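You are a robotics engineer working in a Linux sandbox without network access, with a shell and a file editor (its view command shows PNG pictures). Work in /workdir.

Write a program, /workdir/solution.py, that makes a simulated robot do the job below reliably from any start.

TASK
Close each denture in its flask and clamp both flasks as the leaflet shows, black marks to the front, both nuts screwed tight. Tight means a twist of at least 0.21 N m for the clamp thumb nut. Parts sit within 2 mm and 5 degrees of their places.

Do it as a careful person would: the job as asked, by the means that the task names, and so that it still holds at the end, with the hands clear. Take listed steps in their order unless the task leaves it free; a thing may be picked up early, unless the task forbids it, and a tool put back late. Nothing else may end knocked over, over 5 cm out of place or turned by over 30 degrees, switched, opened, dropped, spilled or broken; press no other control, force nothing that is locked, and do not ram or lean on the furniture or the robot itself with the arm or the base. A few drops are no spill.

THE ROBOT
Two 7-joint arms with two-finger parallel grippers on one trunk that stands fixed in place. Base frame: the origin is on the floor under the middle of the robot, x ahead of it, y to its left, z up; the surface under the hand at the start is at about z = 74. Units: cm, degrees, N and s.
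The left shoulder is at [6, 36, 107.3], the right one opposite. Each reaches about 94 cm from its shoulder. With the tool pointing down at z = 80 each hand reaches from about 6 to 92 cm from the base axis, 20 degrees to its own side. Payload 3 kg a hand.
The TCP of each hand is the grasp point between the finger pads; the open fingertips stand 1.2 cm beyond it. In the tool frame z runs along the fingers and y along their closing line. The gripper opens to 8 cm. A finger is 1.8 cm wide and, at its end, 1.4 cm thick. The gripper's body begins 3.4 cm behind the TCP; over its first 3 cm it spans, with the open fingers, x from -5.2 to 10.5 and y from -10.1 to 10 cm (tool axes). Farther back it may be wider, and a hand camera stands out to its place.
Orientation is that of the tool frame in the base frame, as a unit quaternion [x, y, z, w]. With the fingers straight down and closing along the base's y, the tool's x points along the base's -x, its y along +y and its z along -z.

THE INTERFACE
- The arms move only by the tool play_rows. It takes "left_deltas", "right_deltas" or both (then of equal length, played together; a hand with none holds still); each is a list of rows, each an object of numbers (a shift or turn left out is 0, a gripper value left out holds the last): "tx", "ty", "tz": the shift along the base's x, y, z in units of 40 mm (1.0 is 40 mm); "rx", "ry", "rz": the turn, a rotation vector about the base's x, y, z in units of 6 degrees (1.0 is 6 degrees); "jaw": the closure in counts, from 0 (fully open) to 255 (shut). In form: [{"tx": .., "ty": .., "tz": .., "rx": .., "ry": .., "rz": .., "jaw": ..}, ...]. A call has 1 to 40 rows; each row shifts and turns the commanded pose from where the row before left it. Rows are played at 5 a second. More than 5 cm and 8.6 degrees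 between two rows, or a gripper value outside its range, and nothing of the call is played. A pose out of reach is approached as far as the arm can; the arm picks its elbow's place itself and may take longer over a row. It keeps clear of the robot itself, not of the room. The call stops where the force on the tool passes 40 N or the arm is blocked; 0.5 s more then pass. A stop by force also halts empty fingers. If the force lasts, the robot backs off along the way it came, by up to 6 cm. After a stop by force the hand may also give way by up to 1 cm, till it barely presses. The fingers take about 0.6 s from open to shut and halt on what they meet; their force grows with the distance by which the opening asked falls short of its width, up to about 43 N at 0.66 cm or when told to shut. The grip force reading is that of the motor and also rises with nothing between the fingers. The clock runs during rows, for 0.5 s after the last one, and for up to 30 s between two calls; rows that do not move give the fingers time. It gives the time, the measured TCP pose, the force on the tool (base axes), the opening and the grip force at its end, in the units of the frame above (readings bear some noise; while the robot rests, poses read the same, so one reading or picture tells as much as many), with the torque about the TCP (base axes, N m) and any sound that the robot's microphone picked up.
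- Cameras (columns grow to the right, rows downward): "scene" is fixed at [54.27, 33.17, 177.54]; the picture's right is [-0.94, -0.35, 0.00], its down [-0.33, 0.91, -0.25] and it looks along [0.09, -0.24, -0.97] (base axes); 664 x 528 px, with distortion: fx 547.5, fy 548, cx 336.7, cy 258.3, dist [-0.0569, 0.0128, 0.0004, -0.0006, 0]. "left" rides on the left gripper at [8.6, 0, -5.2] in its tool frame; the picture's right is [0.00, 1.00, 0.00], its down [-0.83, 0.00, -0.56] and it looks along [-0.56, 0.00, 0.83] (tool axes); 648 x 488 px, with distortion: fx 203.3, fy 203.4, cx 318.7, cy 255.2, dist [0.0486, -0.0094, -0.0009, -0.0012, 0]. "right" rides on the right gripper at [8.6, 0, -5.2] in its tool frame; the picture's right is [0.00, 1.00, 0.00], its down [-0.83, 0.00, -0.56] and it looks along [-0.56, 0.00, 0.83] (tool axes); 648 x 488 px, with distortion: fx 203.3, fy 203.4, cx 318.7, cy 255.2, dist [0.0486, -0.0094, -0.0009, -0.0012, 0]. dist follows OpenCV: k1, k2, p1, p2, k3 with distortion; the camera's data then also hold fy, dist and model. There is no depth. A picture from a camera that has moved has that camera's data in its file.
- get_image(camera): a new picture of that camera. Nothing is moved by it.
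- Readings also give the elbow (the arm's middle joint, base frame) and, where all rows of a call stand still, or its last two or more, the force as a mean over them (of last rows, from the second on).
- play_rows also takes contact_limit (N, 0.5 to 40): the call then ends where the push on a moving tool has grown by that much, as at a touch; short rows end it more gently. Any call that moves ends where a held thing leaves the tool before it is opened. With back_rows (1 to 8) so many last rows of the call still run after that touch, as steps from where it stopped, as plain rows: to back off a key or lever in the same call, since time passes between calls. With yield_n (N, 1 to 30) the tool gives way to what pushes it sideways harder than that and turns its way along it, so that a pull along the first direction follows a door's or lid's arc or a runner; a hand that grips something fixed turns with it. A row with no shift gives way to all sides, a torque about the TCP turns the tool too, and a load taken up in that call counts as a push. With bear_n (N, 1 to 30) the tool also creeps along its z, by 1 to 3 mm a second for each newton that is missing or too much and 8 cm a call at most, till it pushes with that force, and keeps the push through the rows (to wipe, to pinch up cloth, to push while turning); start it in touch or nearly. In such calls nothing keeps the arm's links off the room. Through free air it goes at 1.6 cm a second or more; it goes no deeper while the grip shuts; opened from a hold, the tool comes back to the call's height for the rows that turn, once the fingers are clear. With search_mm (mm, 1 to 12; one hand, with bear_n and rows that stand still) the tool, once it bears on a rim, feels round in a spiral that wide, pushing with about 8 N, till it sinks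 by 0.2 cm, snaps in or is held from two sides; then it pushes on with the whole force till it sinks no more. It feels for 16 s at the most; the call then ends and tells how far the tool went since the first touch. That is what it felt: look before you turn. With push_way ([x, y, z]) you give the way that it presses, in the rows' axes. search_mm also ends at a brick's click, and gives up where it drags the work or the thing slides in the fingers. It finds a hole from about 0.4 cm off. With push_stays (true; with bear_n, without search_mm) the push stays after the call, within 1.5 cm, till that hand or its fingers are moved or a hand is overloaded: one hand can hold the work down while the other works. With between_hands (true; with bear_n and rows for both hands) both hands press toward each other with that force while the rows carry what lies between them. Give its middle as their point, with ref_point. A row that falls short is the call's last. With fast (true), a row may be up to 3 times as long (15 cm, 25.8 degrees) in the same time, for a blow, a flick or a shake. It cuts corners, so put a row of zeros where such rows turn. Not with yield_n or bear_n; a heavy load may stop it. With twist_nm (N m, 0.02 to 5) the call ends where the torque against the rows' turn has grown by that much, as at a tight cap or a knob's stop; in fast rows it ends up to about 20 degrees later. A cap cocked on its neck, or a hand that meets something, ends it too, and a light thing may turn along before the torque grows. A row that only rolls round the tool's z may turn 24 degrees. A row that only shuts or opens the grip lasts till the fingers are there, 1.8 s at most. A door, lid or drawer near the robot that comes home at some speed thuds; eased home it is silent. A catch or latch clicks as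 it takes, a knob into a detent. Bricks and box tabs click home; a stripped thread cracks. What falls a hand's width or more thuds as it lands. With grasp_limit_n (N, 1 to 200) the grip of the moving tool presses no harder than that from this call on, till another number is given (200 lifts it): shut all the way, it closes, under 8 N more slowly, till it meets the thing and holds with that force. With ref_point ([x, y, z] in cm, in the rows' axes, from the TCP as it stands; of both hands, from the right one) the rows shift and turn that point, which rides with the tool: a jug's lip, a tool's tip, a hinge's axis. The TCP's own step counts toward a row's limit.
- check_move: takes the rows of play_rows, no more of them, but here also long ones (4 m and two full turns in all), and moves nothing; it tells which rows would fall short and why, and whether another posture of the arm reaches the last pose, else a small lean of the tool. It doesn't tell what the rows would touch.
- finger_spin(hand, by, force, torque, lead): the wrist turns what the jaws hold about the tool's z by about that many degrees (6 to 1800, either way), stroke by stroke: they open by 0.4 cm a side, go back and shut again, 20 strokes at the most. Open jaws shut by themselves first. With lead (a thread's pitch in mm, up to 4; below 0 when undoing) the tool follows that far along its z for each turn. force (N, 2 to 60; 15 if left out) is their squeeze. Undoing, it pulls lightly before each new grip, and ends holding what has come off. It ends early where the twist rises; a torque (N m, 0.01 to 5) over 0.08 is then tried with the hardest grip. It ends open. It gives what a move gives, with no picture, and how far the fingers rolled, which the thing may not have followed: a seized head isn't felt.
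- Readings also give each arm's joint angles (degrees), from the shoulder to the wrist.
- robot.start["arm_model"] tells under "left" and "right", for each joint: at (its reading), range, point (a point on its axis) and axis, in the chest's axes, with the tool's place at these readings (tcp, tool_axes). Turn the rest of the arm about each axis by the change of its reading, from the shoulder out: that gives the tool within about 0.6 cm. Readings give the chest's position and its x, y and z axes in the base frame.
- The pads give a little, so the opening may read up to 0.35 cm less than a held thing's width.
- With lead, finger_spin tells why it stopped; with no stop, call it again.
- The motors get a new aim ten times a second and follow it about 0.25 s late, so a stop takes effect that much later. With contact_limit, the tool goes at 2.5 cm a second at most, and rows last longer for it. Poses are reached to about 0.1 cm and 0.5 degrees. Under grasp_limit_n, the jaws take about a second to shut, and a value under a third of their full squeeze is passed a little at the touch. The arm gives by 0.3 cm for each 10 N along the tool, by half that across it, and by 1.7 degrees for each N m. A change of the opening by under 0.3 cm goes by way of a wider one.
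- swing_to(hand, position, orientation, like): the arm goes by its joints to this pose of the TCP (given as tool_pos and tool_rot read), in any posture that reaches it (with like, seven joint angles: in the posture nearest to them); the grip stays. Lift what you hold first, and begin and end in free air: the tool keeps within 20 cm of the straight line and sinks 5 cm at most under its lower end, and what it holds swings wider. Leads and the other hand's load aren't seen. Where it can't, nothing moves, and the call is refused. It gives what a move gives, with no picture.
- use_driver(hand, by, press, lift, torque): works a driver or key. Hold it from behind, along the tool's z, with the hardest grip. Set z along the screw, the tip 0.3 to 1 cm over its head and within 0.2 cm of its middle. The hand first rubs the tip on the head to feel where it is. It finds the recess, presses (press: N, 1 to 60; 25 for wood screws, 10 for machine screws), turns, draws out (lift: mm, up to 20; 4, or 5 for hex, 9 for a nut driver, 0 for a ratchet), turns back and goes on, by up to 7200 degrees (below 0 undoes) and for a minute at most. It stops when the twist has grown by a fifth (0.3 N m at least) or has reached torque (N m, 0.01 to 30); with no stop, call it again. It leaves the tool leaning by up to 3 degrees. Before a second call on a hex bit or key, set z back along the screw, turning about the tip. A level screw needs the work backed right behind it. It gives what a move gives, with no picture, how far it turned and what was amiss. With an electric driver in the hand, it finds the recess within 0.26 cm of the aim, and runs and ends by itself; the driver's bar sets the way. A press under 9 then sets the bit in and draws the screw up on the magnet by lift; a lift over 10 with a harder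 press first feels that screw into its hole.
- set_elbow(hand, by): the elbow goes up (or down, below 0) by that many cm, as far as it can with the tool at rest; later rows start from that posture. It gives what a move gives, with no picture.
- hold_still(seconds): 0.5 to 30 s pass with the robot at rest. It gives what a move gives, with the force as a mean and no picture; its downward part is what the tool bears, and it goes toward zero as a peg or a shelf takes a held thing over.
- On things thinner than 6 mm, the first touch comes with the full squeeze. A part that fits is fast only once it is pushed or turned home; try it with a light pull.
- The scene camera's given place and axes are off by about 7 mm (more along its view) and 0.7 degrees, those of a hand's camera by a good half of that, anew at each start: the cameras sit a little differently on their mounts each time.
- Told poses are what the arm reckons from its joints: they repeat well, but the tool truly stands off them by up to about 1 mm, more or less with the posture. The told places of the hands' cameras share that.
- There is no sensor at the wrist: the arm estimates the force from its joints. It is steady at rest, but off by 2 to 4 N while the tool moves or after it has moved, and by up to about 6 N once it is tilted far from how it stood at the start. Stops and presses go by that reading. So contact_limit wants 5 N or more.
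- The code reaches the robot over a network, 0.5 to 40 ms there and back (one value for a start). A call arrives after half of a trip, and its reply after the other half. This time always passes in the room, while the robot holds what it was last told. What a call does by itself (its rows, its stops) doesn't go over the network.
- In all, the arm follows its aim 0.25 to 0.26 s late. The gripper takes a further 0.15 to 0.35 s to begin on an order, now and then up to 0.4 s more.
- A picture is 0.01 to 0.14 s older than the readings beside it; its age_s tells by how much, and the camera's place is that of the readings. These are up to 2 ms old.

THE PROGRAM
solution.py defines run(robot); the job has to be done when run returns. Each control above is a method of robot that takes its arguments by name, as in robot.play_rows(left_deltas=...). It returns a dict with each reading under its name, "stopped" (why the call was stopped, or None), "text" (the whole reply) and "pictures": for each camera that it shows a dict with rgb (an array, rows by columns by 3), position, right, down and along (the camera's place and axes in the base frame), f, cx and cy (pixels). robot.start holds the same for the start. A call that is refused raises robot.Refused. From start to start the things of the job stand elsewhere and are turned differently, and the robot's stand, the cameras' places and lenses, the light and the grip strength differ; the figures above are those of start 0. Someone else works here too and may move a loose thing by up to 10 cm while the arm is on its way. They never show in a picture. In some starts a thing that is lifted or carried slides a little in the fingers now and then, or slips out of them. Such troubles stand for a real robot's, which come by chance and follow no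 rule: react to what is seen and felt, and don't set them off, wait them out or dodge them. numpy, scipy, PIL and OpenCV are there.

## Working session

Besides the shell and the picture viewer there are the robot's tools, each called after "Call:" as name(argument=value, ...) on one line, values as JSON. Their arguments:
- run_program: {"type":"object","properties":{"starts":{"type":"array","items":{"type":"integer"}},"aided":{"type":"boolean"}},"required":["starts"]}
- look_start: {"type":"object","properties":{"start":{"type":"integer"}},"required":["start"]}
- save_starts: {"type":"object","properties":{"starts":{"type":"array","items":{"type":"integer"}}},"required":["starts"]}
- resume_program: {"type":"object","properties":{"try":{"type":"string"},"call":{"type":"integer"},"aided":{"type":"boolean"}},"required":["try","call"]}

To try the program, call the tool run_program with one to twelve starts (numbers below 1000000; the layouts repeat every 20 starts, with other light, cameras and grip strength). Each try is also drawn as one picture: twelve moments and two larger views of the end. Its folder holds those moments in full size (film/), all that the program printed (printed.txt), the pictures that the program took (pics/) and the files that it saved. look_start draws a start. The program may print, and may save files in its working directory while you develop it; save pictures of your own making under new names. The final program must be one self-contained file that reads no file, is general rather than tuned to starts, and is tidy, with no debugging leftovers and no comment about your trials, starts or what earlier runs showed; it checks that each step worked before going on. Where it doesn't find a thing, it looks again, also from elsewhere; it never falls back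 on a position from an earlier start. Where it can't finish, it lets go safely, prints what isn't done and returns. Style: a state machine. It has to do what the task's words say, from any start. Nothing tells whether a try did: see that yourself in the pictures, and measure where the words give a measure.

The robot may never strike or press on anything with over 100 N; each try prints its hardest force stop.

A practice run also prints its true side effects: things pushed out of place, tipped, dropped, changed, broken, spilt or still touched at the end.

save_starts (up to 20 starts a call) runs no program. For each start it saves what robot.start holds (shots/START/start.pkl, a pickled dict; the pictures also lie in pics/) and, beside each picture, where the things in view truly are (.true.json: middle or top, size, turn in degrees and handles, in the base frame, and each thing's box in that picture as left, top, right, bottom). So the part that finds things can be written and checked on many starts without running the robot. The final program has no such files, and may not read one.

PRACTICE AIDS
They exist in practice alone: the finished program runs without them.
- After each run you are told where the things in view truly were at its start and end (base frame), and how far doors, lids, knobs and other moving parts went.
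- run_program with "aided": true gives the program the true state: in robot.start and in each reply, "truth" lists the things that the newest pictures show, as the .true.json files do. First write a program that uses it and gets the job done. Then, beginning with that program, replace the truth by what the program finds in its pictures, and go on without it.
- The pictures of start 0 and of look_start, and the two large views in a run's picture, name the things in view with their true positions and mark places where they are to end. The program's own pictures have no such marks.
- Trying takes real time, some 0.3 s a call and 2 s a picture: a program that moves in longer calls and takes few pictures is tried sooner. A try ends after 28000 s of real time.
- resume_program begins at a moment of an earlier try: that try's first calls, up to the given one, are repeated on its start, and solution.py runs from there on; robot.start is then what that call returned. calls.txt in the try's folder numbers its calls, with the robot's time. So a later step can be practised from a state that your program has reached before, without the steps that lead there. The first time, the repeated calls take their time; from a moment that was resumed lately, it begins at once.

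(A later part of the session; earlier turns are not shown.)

```bash
cd /workdir && cat src/f_job.py
```

```text
# ----------------------------------------------------------------------------------- state machine

# Where a hand looks from in a survey: x, y out to its own side from the base, yaw and pitch.
STATIONS = ((62, 8, 0, 0), (62, 28, 0, 0), (79, 24, 0, 0), (64, 4, 0, -25), (64, 20, -90, 0), (72, 2, -90, 0), (75, 7, -180, 0))
MEETING = (62, 0, 103)    # where the hands pass a part between them
MOST_SETBACKS = 20
MOST_MOVES = 10     # of any one part


class Job:
    """The state machine: each state is a method that does one step, checks it and returns the next state."""

    def __init__(self, robot):
        self.robot = robot
        self.arms = [Arm(robot, hand) for hand in SIDE]
        self.scene = Scene()
        self.planner = Planner(self.scene, self.arms)
        self.plan = None
        self.waiting = []       # parts that a parked one must leave room for
        self.seat = None        # of the part being placed, in the base's frame
        self.tight = []         # nuts that were found tight since any last turned
        self.unsure = False     # whether things may have moved unseen
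        self.tries = Counter()

    def run(self):
        state = self.survey
        while state:
            try:
                state = state()
            except (Setback, self.robot.Refused) as setback:
                print(f"Setback: {setback}")
                state = None if state == self.finish else self.recover if self.may("setback", MOST_SETBACKS) else self.finish
        if self.scene.todo():
            print("Not done: not in the clamp are", ", ".join(part.name for part in self.scene.todo()))
        print("Both flasks are closed and clamped." if len(self.tight) >= 3 else "Not done: the nuts aren't both tight.")

    # Helpers of the states

    def may(self, step, most):
        self.tries[step] += 1
        return self.tries[step] <= most

    def other(self, arm):
        return self.arms[arm is self.arms[0]]

    def withdraw(self, arm):
        if not close_to(arm.tool, arm.rest, 1, 5):
            arm.move(*self.planner.way(arm, arm.rest))
        if arm.wound_up:
            arm.unwind()

    def make_ready(self, arm):
        self.withdraw(self.other(arm))
        if arm.wound_up and not arm.held:
            self.withdraw(arm)

    def travel(self, arm, goal):
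        self.make_ready(arm)
        arm.move(*self.planner.way(arm, goal))
        if not close_to(arm.tool, goal, 0.2, 1):
            arm.move(goal)

    def look_from(self, arm, tool):
        self.travel(arm, tool)
        return arm.look()

    def measure_hold(self, arm, view):
        arm.hold = self.scene.measure_hold(arm.held, arm.tool, arm.hold, view)

    def measure_base(self, views, height):
        if not self.scene.measure_base(views, height):
            raise Setback("the clamp base isn't where it was")

    def let_go(self, arm):
        """Open a hand that had a load; if that is still in it, first lower it till it rests on something."""
        arm.held.pose, arm.held = None, None
        if arm.opening > 0.5:
            arm.lower(TABLE_Z, 0.3, 2 * TOUCH_N)
        arm.release()

    # States

    def survey(self):
        """Look over the board with both hands and find all that is loose; look from elsewhere if something is missing."""
        scene, views, again = self.scene, [], self.tries["search"]
        aside = bool(again) * (3 * direction(120 * again) + 2 * UP)
        for arm, (x, y, yaw, pitch) in itertools.product(self.arms, STATIONS):
            middle = 0 if scene.base.pose is None else scene.base.pose[1, 3]
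            station = pose(aside + (x, middle + arm.side * y, CLEAR_Z)) @ attitude(arm.side * yaw, pitch)
            self.travel(arm, arm.reachable(station))
            arm.open(8)
            views.append(arm.look())
            if scene.base.pose is None:
                scene.spot_base(views)
        missing = scene.find_parts(views) if scene.find_clamp(views) else [scene.base]
        if missing:
            print("Not found:", ", ".join(thing.name for thing in missing))
            needed = scene.base in missing or scene.todo()[0] in missing
            if self.may("search", 3 if needed else 1):
                return self.survey
            if needed:
                return self.finish
        self.tries["search"], self.unsure = 0, False
        return self.choose

    def choose(self):
        """Plan for the leaflet's next part; while the base is still light, first fetch those that it shuts in."""
        scene, planner, todo, loose = self.scene, self.planner, self.scene.todo(), self.scene.loose()
        if self.unsure or todo[:1] != loose[:1]:
            return self.survey
        if not todo:
            return self.tighten
        if scene.seated(todo[0]):
            todo[0].placed = True
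            return self.choose
        stranded = planner.stranded(loose if todo == scene.parts else loose[:1])
        self.waiting = stranded or loose[:1]
        planner.lane = [scene.base.pose, scene.home] if scene.aside.any() else []
        if stranded:
            plan = planner.first_fetch(stranded[0])
        elif scene.aside.any():
            plan = planner.first_slide(planner.slides([-scene.aside @ scene.base.pose[:3, 0]]))
        else:
            plan = planner.first_move(loose[0], set(loose), direct=False)
        if not plan:
            planner.refused.clear()
            raise Setback(f"there is no way to get at the {self.waiting[0].name}")
        self.plan = plan
        self.make_ready(plan.arm)
        if not plan.arm.can_move(*planner.way(plan.arm, plan.tool), plan.tool):
            planner.refused.append((plan, 0.12))
            return self.choose if self.may("plan", 200) else self.finish
        return self.slide_base if plan.part is scene.base else self.approach

    def slide_base(self):
        """Push the base along the board with a fingertip: out of the way, or back to its place."""
        scene, arm = self.scene, self.plan.arm
        if not self.may(scene.base, MOST_MOVES):
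            return self.finish
        home, stroke = scene.home, (self.plan.end - self.plan.tool)[:3, 3]
        self.hover()
        self.stroke()
        scene.move_base(shifted(scene.base.pose, (arm.tool - self.plan.tool)[:3, 3]))
        arm.move(shifted(arm.tool, 3 * UP), shifted(arm.tool, 10 * UP - 2 * unit(stroke)))
        there = scene.measure_base([arm.look()])
        scene.aside = (scene.base.pose - home)[:3, 3] * (abs(within(scene.base.pose, home[:3, 3])[0]) > 1.5)
        if not there:
            raise Setback("the clamp base isn't where it was pushed to")
        return self.choose

    def approach(self):
        """Look at the part from close by; plan anew if it isn't where it was."""
        plan, part, arm = self.plan, self.plan.part, self.plan.arm
        if not self.may(part, MOST_MOVES):
            return self.finish
        if plan.direct and part.shape.mark_z and part.front < 2 and self.may((part, "front"), 3):
            return self.find_front
        self.hover()
        before, view = part.pose, arm.look()
        if not self.scene.refine(part, [view]):
            part.pose = None
            raise Setback(f"the {part.name} isn't where it was")
        if not part.shape.symmetry:
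            part.pose = part.pose @ level(0, 0, 0, -offset(before, part.pose)[5])
        if not close_to(before, part.pose, 0.5, 5):
            return self.choose
        plan.tool = part.pose @ inverse(before) @ plan.tool
        return self.grasp if plan.end is None else self.pull

    def find_front(self):
        """Look at a long side of a flask part, to see whether it bears the black mark."""
        part, obstacles = self.plan.part, self.planner.obstacles(self.plan.part)
        turns = np.roll((90, 50, -90, 130, -50, -130), 1 - self.tries[part, "front"])
        for height, turn, arm in itertools.product((6, 10, 14), turns, (self.plan.arm, self.other(self.plan.arm))):
            tool = pose(part.middle + height * UP) @ attitude(heading(part.pose[:3, 0]) + turn)
            if arm.reaches(tool, 0.2) and not arm.hits(tool, 8.0, obstacles, 1.0):
                self.scene.orient(part, [self.look_from(arm, tool)])
                break
        return self.choose

    def hover(self):
        """Bring the hand over the planned pose; should that fail, the plan and all like it stay refused."""
        self.planner.refused.append((self.plan, 2.0))
        self.travel(self.plan.arm, shifted(self.plan.tool, 4.5 * UP))
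        self.planner.refused.pop()
        self.plan.arm.open(self.plan.opening)

    def reach_down(self):
        plan, arm = self.plan, self.plan.arm
        self.planner.refused.append((plan, 0.12))
        arm.trim(shifted(plan.tool, 2.4 * UP))
        if arm.lower(plan.tool[2, 3], 0.3):
            arm.lower(plan.tool[2, 3], 0.3, 2 * TOUCH_N)    # a light touch may be noise
        if not close_to(arm.tool, plan.tool, 0.3, 2):
            raise Setback(f"the fingers didn't get down to the {plan.part.name}")
        if plan.direct:
            self.planner.refused.pop()

    def stroke(self):
        """Move a fingertip along the planned line, and ease it off what it has moved."""
        arm, shift = self.plan.arm, (self.plan.end - self.plan.tool)[:3, 3]
        self.reach_down()
        arm.feel(shift, 0.3, STROKE_N)
        arm.play([row(-0.8 * unit(shift))])

    def find_again(self, arm, part):
        if not self.scene.find(part, Overhead([arm.look()], part.middle[:2] - 16, part.middle[:2] + 16)):
            raise Setback(f"the {part.name} isn't to be seen where it was left")

    def pull(self):
        """Hook a fingertip behind the part and draw it nearer."""
        self.stroke()
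        self.plan.arm.rise(6)
        self.find_again(self.plan.arm, self.plan.part)
        return self.choose

    def grasp(self):
        """Grip the part, lift it a little and see how it sits in the fingers."""
        part, arm = self.plan.part, self.plan.arm
        self.reach_down()
        arm.grip(part)
        arm.rise(2)
        self.measure_hold(arm, arm.look())
        if part.toppled and not part.shape.handle:
            return self.tip_over
        if part.toppled and tilt(DOWN @ arm.hold) < 17:
            return self.hand_over
        return self.place if self.plan.direct else self.park

    def tip_over(self):
        """Have a part that stood on its edge set down so far aslant that it comes to lie flat."""
        part, arm = self.plan.part, self.plan.arm
        middle, lean = carry(arm.hold, UP * part.shape.height / 2), attitude(0, -50 if tilt(DOWN @ arm.hold) < 17 else 22)
        arm.hold = pose(middle) @ inverse(lean) @ pose(-np.hypot(*part.shape.half) * UP)
        part.shape = part.kind
        return self.park

    def hand_over(self):
        """Right a toppled part: hold it out to the other hand, which takes it from its proper top."""
        part, shape, giver, taker = self.plan.part, self.plan.part.shape, self.plan.arm, self.other(self.plan.arm)
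        giving, taking = (attitude(-90 * arm.side, tilt(shape.righting) / 2) for arm in (giver, taker))
        if np.array_equal(shape.righting[:3, :3], CROSSWISE):
            giving, giver.hold = attitude(0, 0, -90 * giver.side), squared(giver.hold, shape)
        else:
            giver.hold = aligned(giver.hold, DOWN)
        offered = pose(MEETING) @ giving @ DOWN @ inverse(aligned(giver.hold, DOWN))
        self.measure_hold(giver, self.look_from(giver, offered))
        free_end = -np.sign(inverse(giver.hold)[0, 3]) if shape.symmetry == 180 else 1
        taking = shifted(taking, carry(part.pose, np.multiply(shape.handle, (free_end, 1, 1))))
        taker.open(2 * part.kind.half[1] + 2)
        taker.move(taking @ pose((0, 0, -22)))
        try:
            taker.trim(taking @ pose((0, 0, -3)))
            if taker.feel(3 * taking[:3, 2], 0.3, 2 * TOUCH_N):
                raise Setback("the hands met")
            taker.grip(Thing(part.name, part.kind, pose=part.pose @ shape.righting))
            self.plan.arm, taker.held, part.shape = taker, part, part.kind
        finally:
            spare = self.other(self.plan.arm)
            spare.release()
            spare.move(spare.tool @ pose((0, 0, -10)))
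        self.measure_hold(taker, self.look_from(taker, pose(MEETING) @ attitude(-90 * taker.side)))
        return self.park

    def park(self):
        """Set the held part down where it is in nobody's way and can be grasped for its seat."""
        part, arm = self.plan.part, self.plan.arm
        where = self.planner.parking(arm, [other for other in self.waiting if other is not part])
        if where is None:
            self.let_go(arm)
            return self.survey
        tool = where @ inverse(arm.hold)
        self.planner.bad_spots.append(where[:3, 3])
        self.travel(arm, shifted(tool, 1.5 * UP))
        self.planner.bad_spots.clear()
        arm.lower(tool[2, 3] - 1)
        arm.release()
        part.pose = where
        arm.rise(4)
        views = [arm.look()]
        if self.scene.refine(part, views) and tilt(part.pose) < 5 and self.scene.recognise(part, views):
            self.scene.orient(part, views)
        else:
            self.find_again(arm, part)
        return self.choose

    def place(self):
        """Line the part up with the clamp by a picture of both, and lower it till it touches."""
        part, arm, base = self.plan.part, self.plan.arm, self.scene.base
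        placing = self.planner.placing(arm, part, arm.hold, self.planner.obstacles(part))
        if not placing:
            return self.park
        _, seat, goal = placing
        view = self.look_from(arm, self.planner.entry(part, seat, goal @ inverse(arm.hold))[0])
        self.seat, goal = inverse(base.pose) @ seat, inverse(base.pose) @ goal
        self.measure_hold(arm, view)
        if part.shape is DENTURE and not close_to(arm.hold, arm.meant, 0.35, 6):
            return self.park    # one picture doesn't tell well enough which way a denture has slid
        self.measure_base([view], part.pose[2, 3] - BOARD_Z)
        tool = (base.pose if part.shape in ON_POSTS else self.scene.measure_stack(view)) @ goal @ inverse(arm.hold)
        front, over = self.planner.entry(part, seat, tool)
        if not close_to(front, arm.tool, 0.4, 3) and self.may((part, "line up"), 5):
            return self.place
        arm.move(front)
        if arm.feel(over[:3, 3] - front[:3, 3], 0.5):
            raise Setback("the hand met something on its way into the clamp")
        arm.trim(over)
        arm.lower(tool[2, 3] - 0.6)
        for _ in range(2):
            before = arm.tool[2, 3]
            if before > tool[2, 3] + 0.4 * part.shape.sinks:
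                arm.search()
            if not tool[2, 3] + part.shape.sinks < arm.tool[2, 3] < before - 0.2:
                break
            arm.lower(tool[2, 3] - 0.6)
        if arm.tool[2, 3] < tool[2, 3] + 0.6 * part.shape.sinks:
            return self.start_nut if part.shape is NUT else self.release
        arm.rise(over[2, 3] - arm.tool[2, 3])
        arm.move(front)
        self.tries[part, "seat"] += 1
        if self.tries[part, "seat"] % 3:
            return self.place
        part.front = 0.0
        return self.park

    def release(self):
        """Let go of the seated part."""
        self.plan.arm.release()
        return self.check

    def start_nut(self):
        """Give the nut its first turn on the post."""
        self.plan.arm.spin(360)
        self.seat = shifted(self.seat, -THREAD_PITCH * UP)
        return self.check

    def check(self):
        """Draw the hand out of the clamp and see that the part sits in its place."""
        scene, part, arm = self.scene, self.plan.part, self.plan.arm
        part.pose, part.placed, scene.latest = scene.base.pose @ self.seat, True, part
        arm.rise(part.shape.height + 1.2)
        views = [arm.look()]
        if part.shape.symmetry:
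            arm.move(shifted(arm.tool, -6 * scene.base.pose[:3, 1]))
            views.append(arm.look())
        scene.measure_base(views, self.seat[2, 3])
        if not scene.sits(part, views):
            raise Setback(f"the {part.name} doesn't seem to sit in its place")
        return self.choose

    def tighten(self):
        """Screw the nuts down in turn, so that the bar stays level, till both are on their springs and turn no more."""
        scene, nut = self.scene, self.scene.parts[-1 - self.tries["spin"] % 2]
        if not self.may("spin", 30):
            return self.finish
        arm = min(self.arms, key=lambda arm: arm.stretch(pose(nut.middle) @ DOWN))
        grip = pose(1.5 * UP) @ attitude(heading(nut.middle - arm.shoulder) - 45 * arm.side + 60)
        self.travel(arm, shifted(grip, nut.pose[:3, 3] + 3 * UP))
        arm.open(4.6)
        view = arm.look()
        self.measure_base([view], POST_TOP)
        scene.measure_nut(nut, view)
        arm.trim(shifted(grip, nut.pose[:3, 3] + 2 * UP))
        arm.lower(nut.pose[2, 3] + 1.5, 0.3)
        before = arm.tool[2, 3]
        tight = arm.spin(600)
        nut.pose = shifted(nut.pose, (arm.tool[2, 3] - before) * UP)
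        if tight and nut.pose[2, 3] > BOARD_Z + scene.seat_height(nut) + 0.35:
            arm.spin(-180)    # it has jammed on the thread
            tight = False
        self.tight = self.tight + [nut] if tight else []
        arm.rise(3)
        return self.finish if len(self.tight) >= 3 else self.tighten

    def recover(self):
        """Set down whatever is still held, then look at everything anew."""
        self.unsure = True
        for arm in self.arms:
            arm.call(PAUSE)
            if arm.held and not arm.holds():
                self.let_go(arm)
        return self.park if any(arm.held for arm in self.arms) else self.survey

    def finish(self):
        """Let go of everything and take the hands away."""
        for arm in self.arms:
            if arm.held:
                self.let_go(arm)
            self.withdraw(arm)


def run(robot):
    Job(robot).run()
```

```bash
cd /workdir && cat src/c_scene.py
```

```text
# ------------------------------------------------------------------------------------------- scene

PAINT = {"blue": "blue", "yellow": "yellow", "brass": "", "silver": "", "pink": "red", "red": "red", "black": "dark"}
SURE = 0.5          # share of a thing's edges that must show for it to count as seen
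SEAT_GAP = 0.07     # the parts stand this much higher than their sizes add up to
NEARBY = (10, 6, 4, 3, 2, 2)    # search widths in pixels for a thing that was seen from farther off


def tone(thing, points, views, scene):
    """The typical colour at some points of a thing, glare aside; None if they show nowhere."""
    points = carry(thing.pose, points)
    seen = [view.sample(view.project(points))[view.sees(points, scene)] for view in best_views(thing, views)]
    return np.percentile(np.vstack(seen), 35, axis=0) if sum(map(len, seen)) else None


def metal_tone(part, views, scene):
    return tone(part, corners((-3.9, -1.4, part.shape.height), (3.9, 1.4, part.shape.height)), views, scene)


def right_colour(part, views, scene):
    shape = part.shape
    if part.kind.mark_z:
        colour = metal_tone(part, views, scene)
    elif shape is DENTURE:
        colour = tone(part, corners((-0.4, 0.8, 0.3), (0.4, 1.5, 0.3)), views, scene)
    else:
        colour = tone(part, inset(shape.outline, 0.25, shape.widest_z or shape.height - 0.3)[:, :3], views, scene)
    if colour is None:
        return False
    if part.kind.mark_z:
        glare = len(views) == 1 and colour.min() > 1.2
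        return (glare or (colour[2] < 0.7 * colour[0]) == (part.colour == "brass")) and likeness(colour, "blue") < 0.5
    if shape is DENTURE and (colour[1] > 0.52 * colour[0]) != (part.colour == "pink"):
        return False
    return colour.max() < 1.15 if part.kind is NUT else likeness(colour, PAINT[part.colour]) > 0.5


def brassiness(nut, views, scene):
    """How much yellower a nut's upper face is round its hole than farther out."""
    inner, outer = (tone(nut, circle(radius, NUT.height)[:, :3], views, scene) for radius in (0.56, 1.1))
    return 0.0 if inner is None or outer is None else (inner / inner.mean() - outer / outer.mean()) @ [1, 0, -1]


def right_build(part, views, scene):
    """Whether what lies at a flask part's pose is a bottom, a ring or a cover like it, and the same way up."""
    def shows(shape, line, yaw=0):
        probe = Thing("", shape, pose=part.pose @ level(0, 0, part.shape.height - shape.height, yaw))
        return support(probe, views, scene).get(line, 0) > 0.4
    hollow = shows(RING, "inner") or shows(BOTTOM, "inner")
    if part.toppled:
        holes = tone(part, [(x, 0, part.shape.height) for x in (-PIN_X, PIN_X)], views, scene)
        on_pins = tilt(part.pose) > 5 and holes is not None and holes[0] < 0.6 * metal_tone(part, views, scene)[0]
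        return on_pins and hollow == (part.kind is RING)
    if shows(BOTTOM, "cavity") or shows(BOTTOM, "cavity", 180):
        return part.shape is BOTTOM
    return part.shape is (RING if hollow else COVER)


def front_evidence(thing, views, scene):
    """Above 0 if the pictures put the thing's front on its -y side, below 0 if on the other."""
    line = {BOTTOM: "cavity", BASE: "arrow"}.get(thing.shape)
    if line:
        ahead, reverse = (support(Thing("", thing.shape, pose=thing.pose @ level(0, 0, 0, yaw)), views, scene)
                          for yaw in (0, 180))
        return 10 * (ahead.get(line, 0) - reverse.get(line, 0))
    total = 0.0
    for view, side in itertools.product(views, (-1, 1)):
        wall = carry(thing.pose, [[[half * x, side * thing.shape.half[1], thing.shape.mark_z + z]
                                   for half in (-1, 1) for x in (0.2, 0.4, 0.6, 1.2, 1.4, 1.6)] for z in (-0.25, 0, 0.25)])
        pixels = view.project(wall)
        along, up = unit(pixels[1, 2] - pixels[1, 0]), pixels[2, 0] - pixels[0, 0]
        height = abs(along[0] * up[1] - along[1] * up[0])
        if height > 0.8 and side * within(thing.pose, view.pose[:3, 3])[1] > 4 and view.sees(wall[1], scene).all():
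            inside, beside = view.sample(pixels)[..., 0].reshape(3, 2, 2, 3).mean(axis=3).T
            shade = (inside / beside.clip(0.01)).max(axis=0).min()    # unlike a reflection, the mark ends sharply on both sides
            darkness = (np.interp(height, (1.5, 3.5), (0.92, 0.72)) - shade) / 0.18
            total -= side * min(height - 0.5, 2) * np.clip(darkness, -0.7 * min(beside.mean(), 1), 1.5)
    return total


def squared(hold, shape):
    """A part's pose in the tool frame, once the fingers have centred and squared it."""
    middle = carry(hold, UP * shape.height / 2) * [1, 0, 1]
    y, z = np.array([0, np.sign(hold[1, 1]) if shape.symmetry else 1, 0]), unit(hold[:3, 2] * [1, 0, 1])
    return pose(middle - z * shape.height / 2, np.c_[np.cross(y, z), y, z])


class Scene:
    """Where the board, the clamp base and the parts are, as far as the pictures have shown."""

    def __init__(self):
        self.board = Thing("parts board", BOARD)
        self.base = Thing("clamp base", BASE, "blue")
        self.parts = [Thing(f"{colour} {name}", shape, colour) for colour, name, shape in (
            ("brass", "flask bottom", BOTTOM), ("pink", "denture", DENTURE), ("brass", "flask ring", RING),
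            ("brass", "flask cover", COVER), ("silver", "flask bottom", BOTTOM), ("red", "denture", DENTURE),
            ("silver", "flask ring", RING), ("silver", "flask cover", COVER), ("blue", "press bar", BAR),
            ("yellow", "spring", SPRING), ("yellow", "spring", SPRING), ("black", "nut", NUT), ("black", "nut", NUT))]
        self.latest = None          # the part that was put in last
        self.aside = np.zeros(3)    # how far the base has been pushed from its place

    @property
    def home(self):
        return shifted(self.base.pose, -self.aside)

    def clamp(self):
        return [self.base] + [part for part in self.parts if part.placed]

    def known(self, but=None):
        return [thing for thing in (self.base, *self.parts) if thing.pose is not None and thing is not but]

    def todo(self):
        return [part for part in self.parts if not part.placed]

    def loose(self):
        return [part for part in self.todo() if part.pose is not None]

    def pegs(self):
        return [Thing("peg", PEG, pose=self.board.pose @ pose(place)) for place in PEG_PLACES]

    def seat_height(self, part):
        """The height of a part's foot over the base's when all is clamped."""
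        below = [other.kind for other in self.parts[:self.parts.index(part)]]
        stack = sum(shape.height for shape in below if shape.mark_z or shape is BAR)
        return BASE.height + SEAT_GAP + stack + {DENTURE: -DENTURE.sinks, NUT: SPRING.height}.get(part.kind, 0)

    def seats(self, part):
        """The poses at which a part may be put into the clamp."""
        base, z = self.home, POST_TOP - THREAD_START if part.kind is NUT else self.seat_height(part)
        if part.kind.symmetry:
            return [base @ level(0, 0, z, yaw) for yaw in ((0, 180) if part.kind is BAR else (0,))]
        used = [within(base, twin.middle)[0] for twin in self.clamp() if twin.kind is part.kind and twin is not part]
        return [base @ pose((x, 0, z)) for x in (-POST_X, POST_X) if all(abs(x - other) > 2 for other in used)]

    def seated(self, part):
        """Whether a part's pose is that of a seat. Only the first part has nothing to centre it, so it must be nearer."""
        points = part.shape.outline[:, :3] if part.shape.symmetry else np.zeros((1, 3))
        for seat in () if part.toppled else self.seats(part):
            errors = carry(part.pose, points) - carry(seat, points) - self.aside
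            if errors[:, 2].max() < 0.32 and np.hypot(*errors.T[:2]).max() < (0.25 if part is self.parts[0] else 0.6):
                return errors[:, 2].min() > -1.5 and np.ptp(errors[:, 2]) < 0.35 and tilt(part.pose) < 9
        return False

    def move_base(self, where):
        """Give the base a new pose, and take along what is on it."""
        for part in self.parts:
            if part.placed:
                part.pose = where @ inverse(self.base.pose) @ part.pose
        self.base.pose = where

    def inside_board(self, points):
        """How far points lie inside the board's edge."""
        return np.min(BOARD.half - np.abs(within(self.board.pose, points)[..., :2]), axis=-1)

    def ground(self, points, margin=0.0):
        return np.where(self.inside_board(points) > -margin, BOARD_Z, TABLE_Z)

    def taken(self, part):
        """Whether a part's foot would be inside or under another thing."""
        foot = carry(part.pose, 0.5 * UP)
        return any(np.all(within(thing.pose, foot) * [[1, 1, 1], [-1, -1, 1]] < (*thing.shape.half, thing.shape.height))
                   for thing in self.known(part) if not (thing.placed and thing.shape is DENTURE))

    def floats(self, part):
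        """Whether a part would be off the ground with nothing near enough to bear it."""
        points = np.vstack([carry(thing.pose, thing.shape.balls[:, :3]) for thing in self.known(part) + self.pegs()])
        return part.pose[2, 3] > BOARD_Z + 0.1 and np.linalg.norm(points - part.middle, axis=1).min() > part.shape.half[0] + 2

    def burdens(self, part):
        """The loose parts that lie on a part."""
        found = set()
        for other in set(self.loose()) - {part}:
            points = within(part.pose, carry(other.pose, other.shape.balls[:, :3]))
            if np.any(np.all(np.abs(points[:, :2]) < part.shape.half - 0.35, axis=1) & (points[:, 2] > part.shape.height + 0.5)):
                found.add(other)
        return found

    def rests(self, shape, guess):
        """Guesses at how a part lies at about a pose: flat, on its pins, or leaning on the board's edge."""
        flat = level(*guess[:2, 3], self.ground(guess[:3, 3], 0.5), heading(guess[:3, 0]))
        if shape is not shape.upright and shape.upright.mark_z:
            roll = np.degrees(PIN_HEIGHT / shape.half[1])
            return [(flat @ pose(PIN_HEIGHT * UP, (side * roll, 0, 0)), LEANING, 0) for side in (-1, 1)]
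        depth = self.inside_board(flat[:3, 3])
        depths = self.inside_board(carry(flat, shape.outline[:, :3]))
        ways = [(flat, FLAT, 0)]
        if depth < 0.5 and depths.max() > -0.2 and depths.min() < -1.5:
            inward = unit(np.array([self.inside_board(flat[:3, 3] + 0.01 * axis) - depth for axis in np.eye(3)]))
            slope = (BOARD_Z - TABLE_Z) / -depths.min()
            lean = pose(turn=np.cross(inward, UP) * np.degrees(np.arcsin(slope)))
            ways.append((pose((*flat[:2, 3], BOARD_Z + slope * depth), (lean @ flat)[:3, :3]), LEANING, 0))
        return ways

    def refine(self, part, views, widths=NEARBY):
        """Fit a loose part, at rest on the ground unless the pictures say otherwise; gives how sure that is."""
        scene, start = self.known(part), part.pose
        free_score, free = best_fit(part, [(start, LOOSE, 0.1)], views, scene, widths), part.pose
        score = best_fit(part, self.rests(part.shape, free) + self.rests(part.shape, start), views, scene, widths)
        if free_score > score:
            score, part.pose = free_score, part.pose if close_to(free, part.pose, 0.5, 5) else free
        return score if score > SURE else 0.0

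    def sits(self, part, views):
        """Whether the pictures show a placed part in its seat, the right way round."""
        seat, part.front = part.pose, min(part.front, 0.5)
        score = best_fit(part, [(seat, STANDING, 0), (seat, LOOSE, 0.05)], views, self.known(part), NEARBY[1:])
        self.orient(part, views)
        sits, part.pose = score > 0.4 and self.seated(part), aligned(seat, part.pose)
        return sits

    def recognise(self, part, views):
        """Whether what lies at a part's pose is no other known thing, and has the part's colour and build."""
        scene = self.known(part)
        if self.taken(part) or not right_colour(part, views, scene):
            return False
        if part.kind is NUT and not part.shape.symmetry:
            return (brassiness(part, views, scene) < 0.07) == part.toppled
        return not part.kind.mark_z or right_build(part, views, scene)

    def orient(self, thing, views):
        """Turn a thing's frame so that its front is where the pictures so far put it."""
        if thing.shape.mark_z or thing is self.base:
            thing.front += front_evidence(thing, views, self.known(thing))
            if thing.front < 0:
                thing.pose, thing.front = thing.pose @ level(0, 0, 0, 180), -thing.front

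    def search(self, part, shape, overhead, heights, leans=((0, 0, 0),)):
        """The best match for a part of some shape with its foot at about one of some heights: (score, shape, pose)."""
        views, tried, best = overhead.views, [], (0.0, shape.upright, None)
        guesses = [guess for z in heights for guess in overhead.candidates(shape, PAINT[part.colour], z)]
        for _, guess in sorted(guesses, key=lambda item: -item[0]):
            part.shape, part.pose = shape, guess
            if self.taken(part) or self.floats(part) or any(np.linalg.norm(guess[:3, 3] - other) < 1.5 for other in tried):
                continue
            tried.append(guess[:3, 3])
            for lean in leans:
                part.pose, part.front = guess @ pose(turn=lean), 0.0
                if shape is BOTTOM or len(leans) > 1:
                    fit({part: LOOSE}, views, self.known(part))
                    self.orient(part, views)
                score = self.refine(part, views, NEARBY[len(views) > 1:])
                if score > best[0] and self.recognise(part, views):
                    best = score, shape, part.pose
            if best[0] > SURE + 0.15 or len(tried) == 8:
                break
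        return best

    def find(self, part, overhead, astray=False):
        """Search for a part on the ground or, if it is astray, on other things; its pose is None if it isn't there."""
        if astray:
            top = max(thing.pose[2, 3] + thing.shape.height for thing in self.clamp())
            leans = ((0, 0, 0), (16, 0, 0), (-16, 0, 0), (0, 14, 0), (0, -14, 0))
            matches = [self.search(part, part.kind, overhead, (BOARD_Z + 0.8, BOARD_Z + 2, top, top + 0.8), leans)]
        else:
            shapes = [part.kind] + [shape for shape in TOPPLED if shape.upright is part.kind]
            matches = [self.search(part, shape, overhead, (BOARD_Z, TABLE_Z)) for shape in shapes]
        _, part.shape, part.pose = max(matches, key=lambda match: match[0])
        part.front = 0.0
        if part.pose is not None:
            self.orient(part, overhead.views)
        return part.pose is not None

    def spot_base(self, views):
        """Search for the base all over, without fitting it."""
        for _, guess in Overhead(views).candidates(BASE, "blue", BOARD_Z, 1):
            self.move_base(aligned(guess, guess if self.base.pose is None else self.base.pose))
        return self.base.pose is not None

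    def find_clamp(self, views):
        """Find the base; the first time also the board, and with the base how the cameras sit on their mounts."""
        if self.board.pose is not None:
            return self.measure_base(views) or self.spot_base(views) and self.measure_base(views)
        if not self.spot_base(views):
            return False
        cameras = {view.camera: MOUNT for view in views}
        for camera in cameras:
            camera.pose = pose()
        fit({self.base: FLAT, **cameras}, views, widths=(12, 10, 8, 6, 4, 3, 2, 2), count=20)
        if support(self.base, views)["all"] > SURE:
            self.orient(self.base, views)
            for _, guess in Overhead(views).candidates(BOARD, "", TABLE_Z, 1):
                self.board.pose = aligned(guess, self.base.pose)
                fit({self.board: FLAT}, views, [self.base], count=20)
                self.board.pose = level(*self.board.pose[:2, 3], TABLE_Z, heading(self.board.pose[:3, 0]))
        return self.board.pose is not None

    def find_parts(self, views):
        """Confirm the loose parts and the one placed last, or search for them anew; gives those that are missing."""
        if self.latest and self.latest.placed:
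            self.latest.placed = self.sits(self.latest, views)
        overhead = Overhead(views)
        before = {part: (part.shape, part.pose) for part in sorted(self.todo(), key=lambda part: -part.kind.half[0])}
        for part in before:
            part.pose = None
        for part, (_, part.pose) in before.items():
            if part.pose is not None and not (self.refine(part, views, NEARBY[1:]) and self.recognise(part, views)):
                part.pose = None
        lost = [part for part in before if part.pose is None and not self.find(part, overhead)]
        for part in sorted(lost, key=lambda part: before[part][1] is not None):
            part.shape, part.pose = before[part]
            if part.pose is None or not self.burdens(part):
                self.find(part, overhead, astray=True)
        return [part for part in lost if part.pose is None]

    def measure_hold(self, part, tool, hold, view):
        """A held part's pose in the tool frame; the fingers may have squared it, and it may have slid down in them."""
        down = tool[:3, :3] @ (-tool[2, :3] * [1, 0, 1])
        square = squared(hold, part.shape)
        guesses = [(tool @ square, HELD, 0), (tool @ hold, HELD, 0.02)]
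        guesses += [(tool @ pose(turn=(0, pitch, 0)) @ square, HELD, 0.05) for pitch in (-7, 7)]
        guesses += [(shifted(tool @ square, slide * down), SLID, 0.08) for slide in (0.35, 0.7, 1.05)]
        hidden = part.kind is SPRING and part.toppled
        if hidden or best_fit(part, guesses, [view], self.known(part), NEARBY) < 0.4:
            part.pose = tool @ square
        return inverse(tool) @ part.pose

    def measure_base(self, views, height=BASE.height):
        """Fit the base anew, true to the pictures at some height over its foot; gives whether it is there."""
        probe, others = Thing("", BASE, pose=self.base.pose), self.known(self.base)
        fit({probe: STANDING}, views, others, NEARBY)
        shares = support(probe, views, others)
        there = max(shares["all"], shares.get("posts", 0) - 0.2) > SURE
        if there:
            self.move_base(level(*carry(probe.pose, height * UP)[:2], BOARD_Z, heading(probe.pose[:3, 0])))
        return there

    def measure_stack(self, view):
        """The pose of a base on which the topmost flask part would stand exactly in its place."""
        for top in [part for part in self.clamp() if part.kind.mark_z][-1:]:
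            top.pose = self.base.pose @ pose(self.seat_height(top) * UP)
            fit({top: STACKED}, [view], self.known(top), NEARBY[2:])
            if support(top, [view], self.known(top))["all"] > SURE:
                return level(*top.middle[:2], BOARD_Z, heading(top.pose[:3, 0]))
        return self.base.pose

    def measure_nut(self, nut, view):
        """Centre a nut on its post and fit its height."""
        x, _, z = within(self.base.pose, nut.pose[:3, 3])
        nut.pose = self.base.pose @ pose((np.sign(x) * POST_X, 0, z))
        fit({nut: THREADED}, [view], self.known(nut))
```

```bash
cd /workdir && cat tmp/b.py; echo -----; cat dev.py; echo ----; cat tmp/t7.py; echo ----; cat tmp/t8.py; cat resume
```

```text
from tmp.sv import *
def desc(pl):
    if not pl: return None
    return f"{pl.part.name} c{pl.cost:.0f} {pl.arm.hand} {pl.tool[:3,3]} {'' if pl.end is None else (pl.end-pl.tool)[:3,3]} {Rotation.from_matrix((pl.tool @ inverse(DOWN))[:3, :3]).as_euler('ZXY', degrees=True).round()} o{pl.opening}"
for r,n,i in (('036_start25',138,1),('036_start14',987,8),('036_start13',735,6),('036_start17',254,None)):
    R=Replay(r); j=R.job(n,'choose'); sc=j.scene; t=time.time()
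    p=sc.parts[i] if i else max(sc.parts[9:11],key=lambda p:p.middle[0])
    print(r,desc(j.planner.first_fetch(p) if j.planner.stranded([p]) else j.planner.first_move(p,set(sc.loose()),False)),round(time.time()-t))
-----
"""offline helpers"""
import glob, pickle, time, sys
for f in sorted(glob.glob('/workdir/src/[a-y]_*.py')): exec(compile(open(f).read(),f,'exec'))
np.set_printoptions(precision=2,suppress=True,linewidth=200)
def mkview(p,cams,h=None):
    h=h or p['hand']; r=p['read']
    return View(p,cams[h],pose(r[h+'_tool_pos'],Rotation.from_quat(r[h+'_tool_rot']).as_matrix()),r[h+'_width'])
def draw(items,out='tmp/a.png',cols=4,S=280,scene=()):
    ims=[]
    for t,v in items:
        m=Match(t,v,scene,2.5)
        if not m.usable: continue
        uv=v.project(carry(t.pose,m.points)); c=(uv.min(0)+uv.max(0))/2; h=(uv.max(0)-uv.min(0)).max()/2+10; k=S/2/h
        A=np.array([[-k,0,S/2+k*c[0]],[0,-k,S/2+k*c[1]]]); im=cv2.warpAffine(v.picture['rgb'][:,:,::-1].copy(),A,(S,S),flags=cv2.INTER_CUBIC)
        for p,w,e in zip(uv,m.weights,m.misses): cv2.circle(im,tuple(np.round(A@[*p,1]).astype(int)),1,(0,255,0) if w>.5 and abs(e)<1 else (255,0,255),-1)
        ims.append(im)
    while len(ims)%cols: ims.append(ims[0]*0)
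    cv2.imwrite(out,np.vstack([np.hstack(ims[i:i+cols]) for i in range(0,len(ims),cols)]))
def rd(d): return {str(k):round(float(v),2) for k,v in sorted(d.items())}

class Replay:
    """a finished try: rec, snapshots, and a Job restored at a snapshot"""
    def __init__(s,d):
        s.d=glob.glob('/workdir/runs/'+d)[0]; s.rec,s.snaps=pickle.load(open(s.d+'/rec.pkl','rb'))
        s.start=pickle.load(open('/workdir/shots/0/start.pkl','rb')); s.Refused=KeyError
    def picture(s,n):
        name,k,o=s.rec[n-1]; c=k['camera']; p=dict(o['pictures'][c]); p['rgb']=cv2.imread(sorted(glob.glob(f'{s.d}/pics/*_{c}.png'),key=lambda f:int(f.split('/')[-1].split('_')[0]))[-1-sum(r[0]=='get_image' and r[1]['camera']==c for r in s.rec[n:])])[:,:,::-1].copy(); p['truth']=o.get('truth'); return p
    def job(s,n,name=None):
        k,name,st=[x for x in s.snaps if x[0]==n and (name is None or x[1].startswith(name))][0]
        j=Job(s); sc=j.scene; th=lambda i:None if i is None else sc.base if i<0 else sc.parts[i]
        for t,v in zip((sc.board,sc.base,*sc.parts),st['things']): t.pose,t.placed,t.front=v
        for a,(cp,g,h,hold,r) in zip(j.arms,st['arms']): a.camera.pose,a.camera.grey,a.held,a.hold,a.reading=cp,g,th(h),hold,r
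        if st['plan']: i,a,t,o,e,d=st['plan']; j.plan=Plan(0,th(i),j.arms[a],t,o,e,direct=d)
        for i in st.get('toppled',()): sc.parts[i].shape=TOPPLED[st['toppled'][i]] if isinstance(st['toppled'],dict) else [t for t in TOPPLED if t.upright is sc.parts[i].shape][0]
        j.seat=st['seat']; sc.aside=st.get('aside',sc.aside)
        if name.startswith('look'):
            j.arm=a=[a for a in j.arms if a.hand==name[5:]][0]; j.view=View(s.picture(n),a.camera,a.tool,a.opening)
        return j
    def looks(s):
        out=[]; state=None
        for n,name,st in s.snaps:
            if name.startswith('look'): out.append((n,state))
            else: state=name
        return out
    def show(s,a,b):
        for i in range(a,min(b,len(s.rec))+1):
            n,k,o=s.rec[i-1]
            if n in('get_image','check_move') or isinstance(o,str): print(i,n); continue
            h=k.get('hand') or [x for x in k if 'deltas' in x][0][:-7]
            e=(Rotation.from_quat(o[h+'_tool_rot'])*Rotation.from_quat([0,1,0,0]).inv()).as_euler('ZXY',degrees=True).round(1)
            print(i,h[0],len(k.get(h+'_deltas',[])),o['time_s'],o[h+'_tool_pos'],e,o[h+'_contact_force'],o[h+'_moment'],o[h+'_width'],'STOP'*bool(o['stopped']))

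def after(R,n):
    """the Job state at the first snapshot after look n"""
    i=[i for i,x in enumerate(R.snaps) if x[0]==n and x[1].startswith('look')][0]
    k,name,_=R.snaps[i+1]; return R.job(k,name)
def frames(items,out='tmp/a.png',cols=3,box=(150,100,490,400),k=1.5,gain=1):
    """items: (view,[things],label) -> fixed crops, upright"""
    ims=[]
    for v,ts,label in items:
        x0,y0,x1,y1=box; A=np.array([[-k,0,k*x1],[0,-k,k*y1]],float); im=cv2.warpAffine(np.clip(v.picture['rgb'][:,:,::-1]*float(gain),0,255).astype(np.uint8),A,(int(k*(x1-x0)),int(k*(y1-y0))),flags=cv2.INTER_CUBIC)
        for t in ts:
            m=Match(t,v,(),2.5)
            if m.usable:
                for p,w,e in zip(v.project(carry(t.pose,m.points)),m.weights,m.misses): cv2.circle(im,tuple(np.round(A@[*p,1]).astype(int)),1,(0,255,0) if w>.5 and abs(e)<1 else (255,0,255),-1)
        cv2.putText(im,str(label),(4,16),0,.55,(0,255,255),1); ims.append(im)
    while len(ims)%cols: ims.append(ims[0]*0)
    cv2.imwrite(out,np.vstack([np.hstack(ims[i:i+cols]) for i in range(0,len(ims),cols)]))
def calls(R,a,b,w=110):
    for i in range(a,min(b,len(R.rec))+1):
        n,k,o=R.rec[i-1]
        if isinstance(o,str) or n in('get_image','check_move'): print(i,n,o if isinstance(o,str) else o['text'][:w] if n=='check_move' else ''); continue
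        h=k.get('hand') or [x for x in k if 'deltas' in x][0][:-7]
        e=(Rotation.from_quat(o[h+'_tool_rot'])*Rotation.from_quat([0,1,0,0]).inv()).as_euler('ZXY',degrees=True).round().astype(int)
        print(i,h[0],len(k.get(h+'_deltas',())),np.round(o[h+'_tool_pos'],1),e,'F',np.round(o[h+'_contact_force']).astype(int),'q',np.round(o[h+'_joint angles']).astype(int),*[l[:w] for l in o['text'].split('\n') if not l.startswith(('time_s','left','right','chest','stops so'))])
----
from tmp.t4 import *
store=pickle.load(open('tmp/store.pkl','rb')); st=pickle.load(open('shots/0/start.pkl','rb'))
def desc(pl):
    if pl is None: return 'NONE'
    p=pl.part
    g=inverse(p.pose)@pl.tool; e=Rotation.from_matrix((g@inverse(DOWN))[:3,:3]).as_euler('ZXY',degrees=True).round().astype(int)
    return f"{p.name.replace('flask ','')}{p.middle[:2].round().astype(int)} {pl.cost:.0f}{pl.arm.side:+d} {'' if pl.end is None else 'PULL'+str((pl.end-pl.tool)[:2,3].round(1))} rp{e[1:]} {g[:2,3].round(1)} {[b.name for b in pl.blockers] or ''}"
def truth(s):
    import os
    if not os.path.exists('tmp/truth.pkl'): pickle.dump({s:load(s)[3] for s in range(20,40)},open('tmp/truth.pkl','wb'))
    return pickle.load(open('tmp/truth.pkl','rb'))[s]
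def mk(s):
    sc=Scene(); T=truth(s); by=[t for t in T if t['name']=='flask clamp base'][0]['centre'][1]; sc.base.pose=level(74,by,74.8,-90); sc.board.pose=level(71,by,74,-90)
    for p in sc.parts:
        t=[t for t in T if t['name']==tname(p)][0]; T.remove(t)
        p.pose=sc.rests(p.shape,level(*t['centre'],t['yaw']))[-1 if t['tilt']>2 else 0][0]
    return sc,Planner(sc,[ArmModel(h,st) for h in SIDE])
def sim(s,sc,pl,verbose=True):
    t0=time.time(); n=0; out=[]
    for it in range(40):
        todo=sc.loose()
        if not todo: break
        S=pl.stranded(todo if len(todo)==13 else todo[:1])
        target=(S or todo)[0]
        pl.lane=[sc.base.pose,sc.home] if sc.aside.any() else []
        g=pl.first_fetch(S[0]) if S else pl.first_slide(pl.slides([-sc.aside@sc.base.pose[:3,0]])) if sc.aside.any() else pl.first_move(todo[0],set(todo),False)
        if not g: out.append(f'STUCK {target.name} {target.middle}'); break
        p=g.part
        if p is sc.base:
            d=(g.end-g.tool)[:3,3]; d=d-unit(d)*1.4; h=sc.home; sc.move_base(shifted(sc.base.pose,d)); sc.aside=(sc.base.pose-h)[:3,3]; sc.aside=sc.aside*(np.linalg.norm(sc.aside)>1.5); out.append(f'SLIDE{d[1]:+.0f}'); continue
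        if g.end is not None:
            out.append(desc(g) if verbose else f'PULL{g.cost:.0f}'); p.pose=g.trail[-1]; continue
        a=g.arm; a.held=p; a.tool=g.tool; a.hold=squared(inverse(g.tool)@p.pose,p.shape)
        put=g.direct and pl.placing(a,p,a.hold,pl.obstacles(p))
        if put: p.pose=put[1]; p.placed=True; out.append('.')
        else:
            t=pl.parking(a,[x for x in (S or todo[:1]) if x is not p])
            if t is None: out.append('NOPARK '+desc(g)); break
            d=desc(g); p.pose=t
            out.append(f'{d}->{p.middle[:2].round()}' if verbose else f'{p.name.split()[-1]}{g.cost:.0f}')
    print(s,f't{time.time()-t0:.0f}',('\n  ' if verbose else ' ').join(out).replace('. ','.'),flush=True)
if __name__=='__main__':
  for s in eval(sys.argv[1]): sim(s,*mk(s),len(sys.argv)>2)
----
from tmp.t7 import *
import tmp.t7 as T
def case(i):
    rng=np.random.default_rng(i); sc,pl=mk(20+i%20); k=int(rng.choice([1,2,3,4,5,6,7,8,9,10,11,12])); p=sc.parts[k]
    for q in sc.parts[:k]: q.pose=sc.seats(q)[0]; q.placed=True
    for q in sc.parts[k+1:]: q.pose=None
    if p.kind is SPRING and rng.random()<.7: p.shape=TOPPLED[SPRING]
    by=sc.base.pose[1,3]; ob=Obstacles(sc.clamp()+sc.pegs())
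    while 1:
        if i<1000: p.pose=level(rng.uniform(63,68.5),by+rng.uniform(-5,5),BOARD_Z,-90+rng.normal()*(20 if p.kind.symmetry else 200))
        else: p.pose=level(rng.uniform(62,85),by+rng.uniform(-16,16),BOARD_Z,rng.uniform(-180,180))
        if not ob.near_part(p.shape,p.pose,.15) and not sc.taken(p): break
    return sc,pl,p
def sim1(i,verbose):
    sc,pl,p=case(i); t0=time.time(); out=[f'{i} {p.name.replace("flask ","")}{"~"*p.toppled} {(p.middle-sc.base.middle)[:2].round(1)} {heading(p.pose[:3,0]):.0f}:']; ok=False
    for it in range(8):
        S=pl.stranded([p]); pl.lane=[sc.base.pose,sc.home] if sc.aside.any() else []
        g=pl.first_fetch(p) if S else pl.first_slide(pl.slides([-sc.aside@sc.base.pose[:3,0]])) if sc.aside.any() else pl.first_move(p,{p},False)
        if not g: out.append('STUCK'); break
        if g.part is sc.base:
            d=(g.end-g.tool)[:3,3]; d=d-unit(d)*1.4; h=sc.home; sc.move_base(shifted(sc.base.pose,d)); sc.aside=(sc.base.pose-h)[:3,3]; sc.aside=sc.aside*(np.linalg.norm(sc.aside)>1.5); out.append(f'SLIDE{d[1]:+.0f}'); continue
        if g.end is not None: out.append(desc(g) if verbose else f'PULL{g.cost:.0f}'); p.pose=g.trail[-1]; continue
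        out.append(desc(g) if verbose else f'g{g.cost:.0f}'); ok=True; break
    if verbose or len(out)>2 or not ok or g.cost>60: print(' '.join(out),f't{time.time()-t0:.0f}',flush=True)
if __name__=='__main__':
    for i in eval(sys.argv[1]): sim1(i,len(sys.argv)>2)
#!/bin/bash
# resume RUN N [state] : debug build that starts from the snapshot after N calls
cd /workdir; ./build >/dev/null
./py - "$@" >> solution.py <<'P'
import sys,glob,pickle
d=sorted(glob.glob('/workdir/runs/'+sys.argv[1]))[-1]; n=int(sys.argv[2]); rec,snaps=pickle.load(open(d+'/rec.pkl','rb'))
c=[x for x in snaps if x[0]==n]; want=sys.argv[3] if len(sys.argv)>3 else None
k,name,st=([x for x in c if x[1]==want] or c)[-1]
s=pickle.load(open('/workdir/shots/0/start.pkl','rb'))
for a in st['arms']: a[4].pop('truth',0); a[4].pop('text',0); a[4].pop('arm_model',0)
print(f"_RESUME = '{pickle.dumps((want or name,st)).hex()}'\n_START = '{pickle.dumps({'arm_model':s['arm_model']}).hex()}'")
print(d,k,want or name,file=sys.stderr)
P
```

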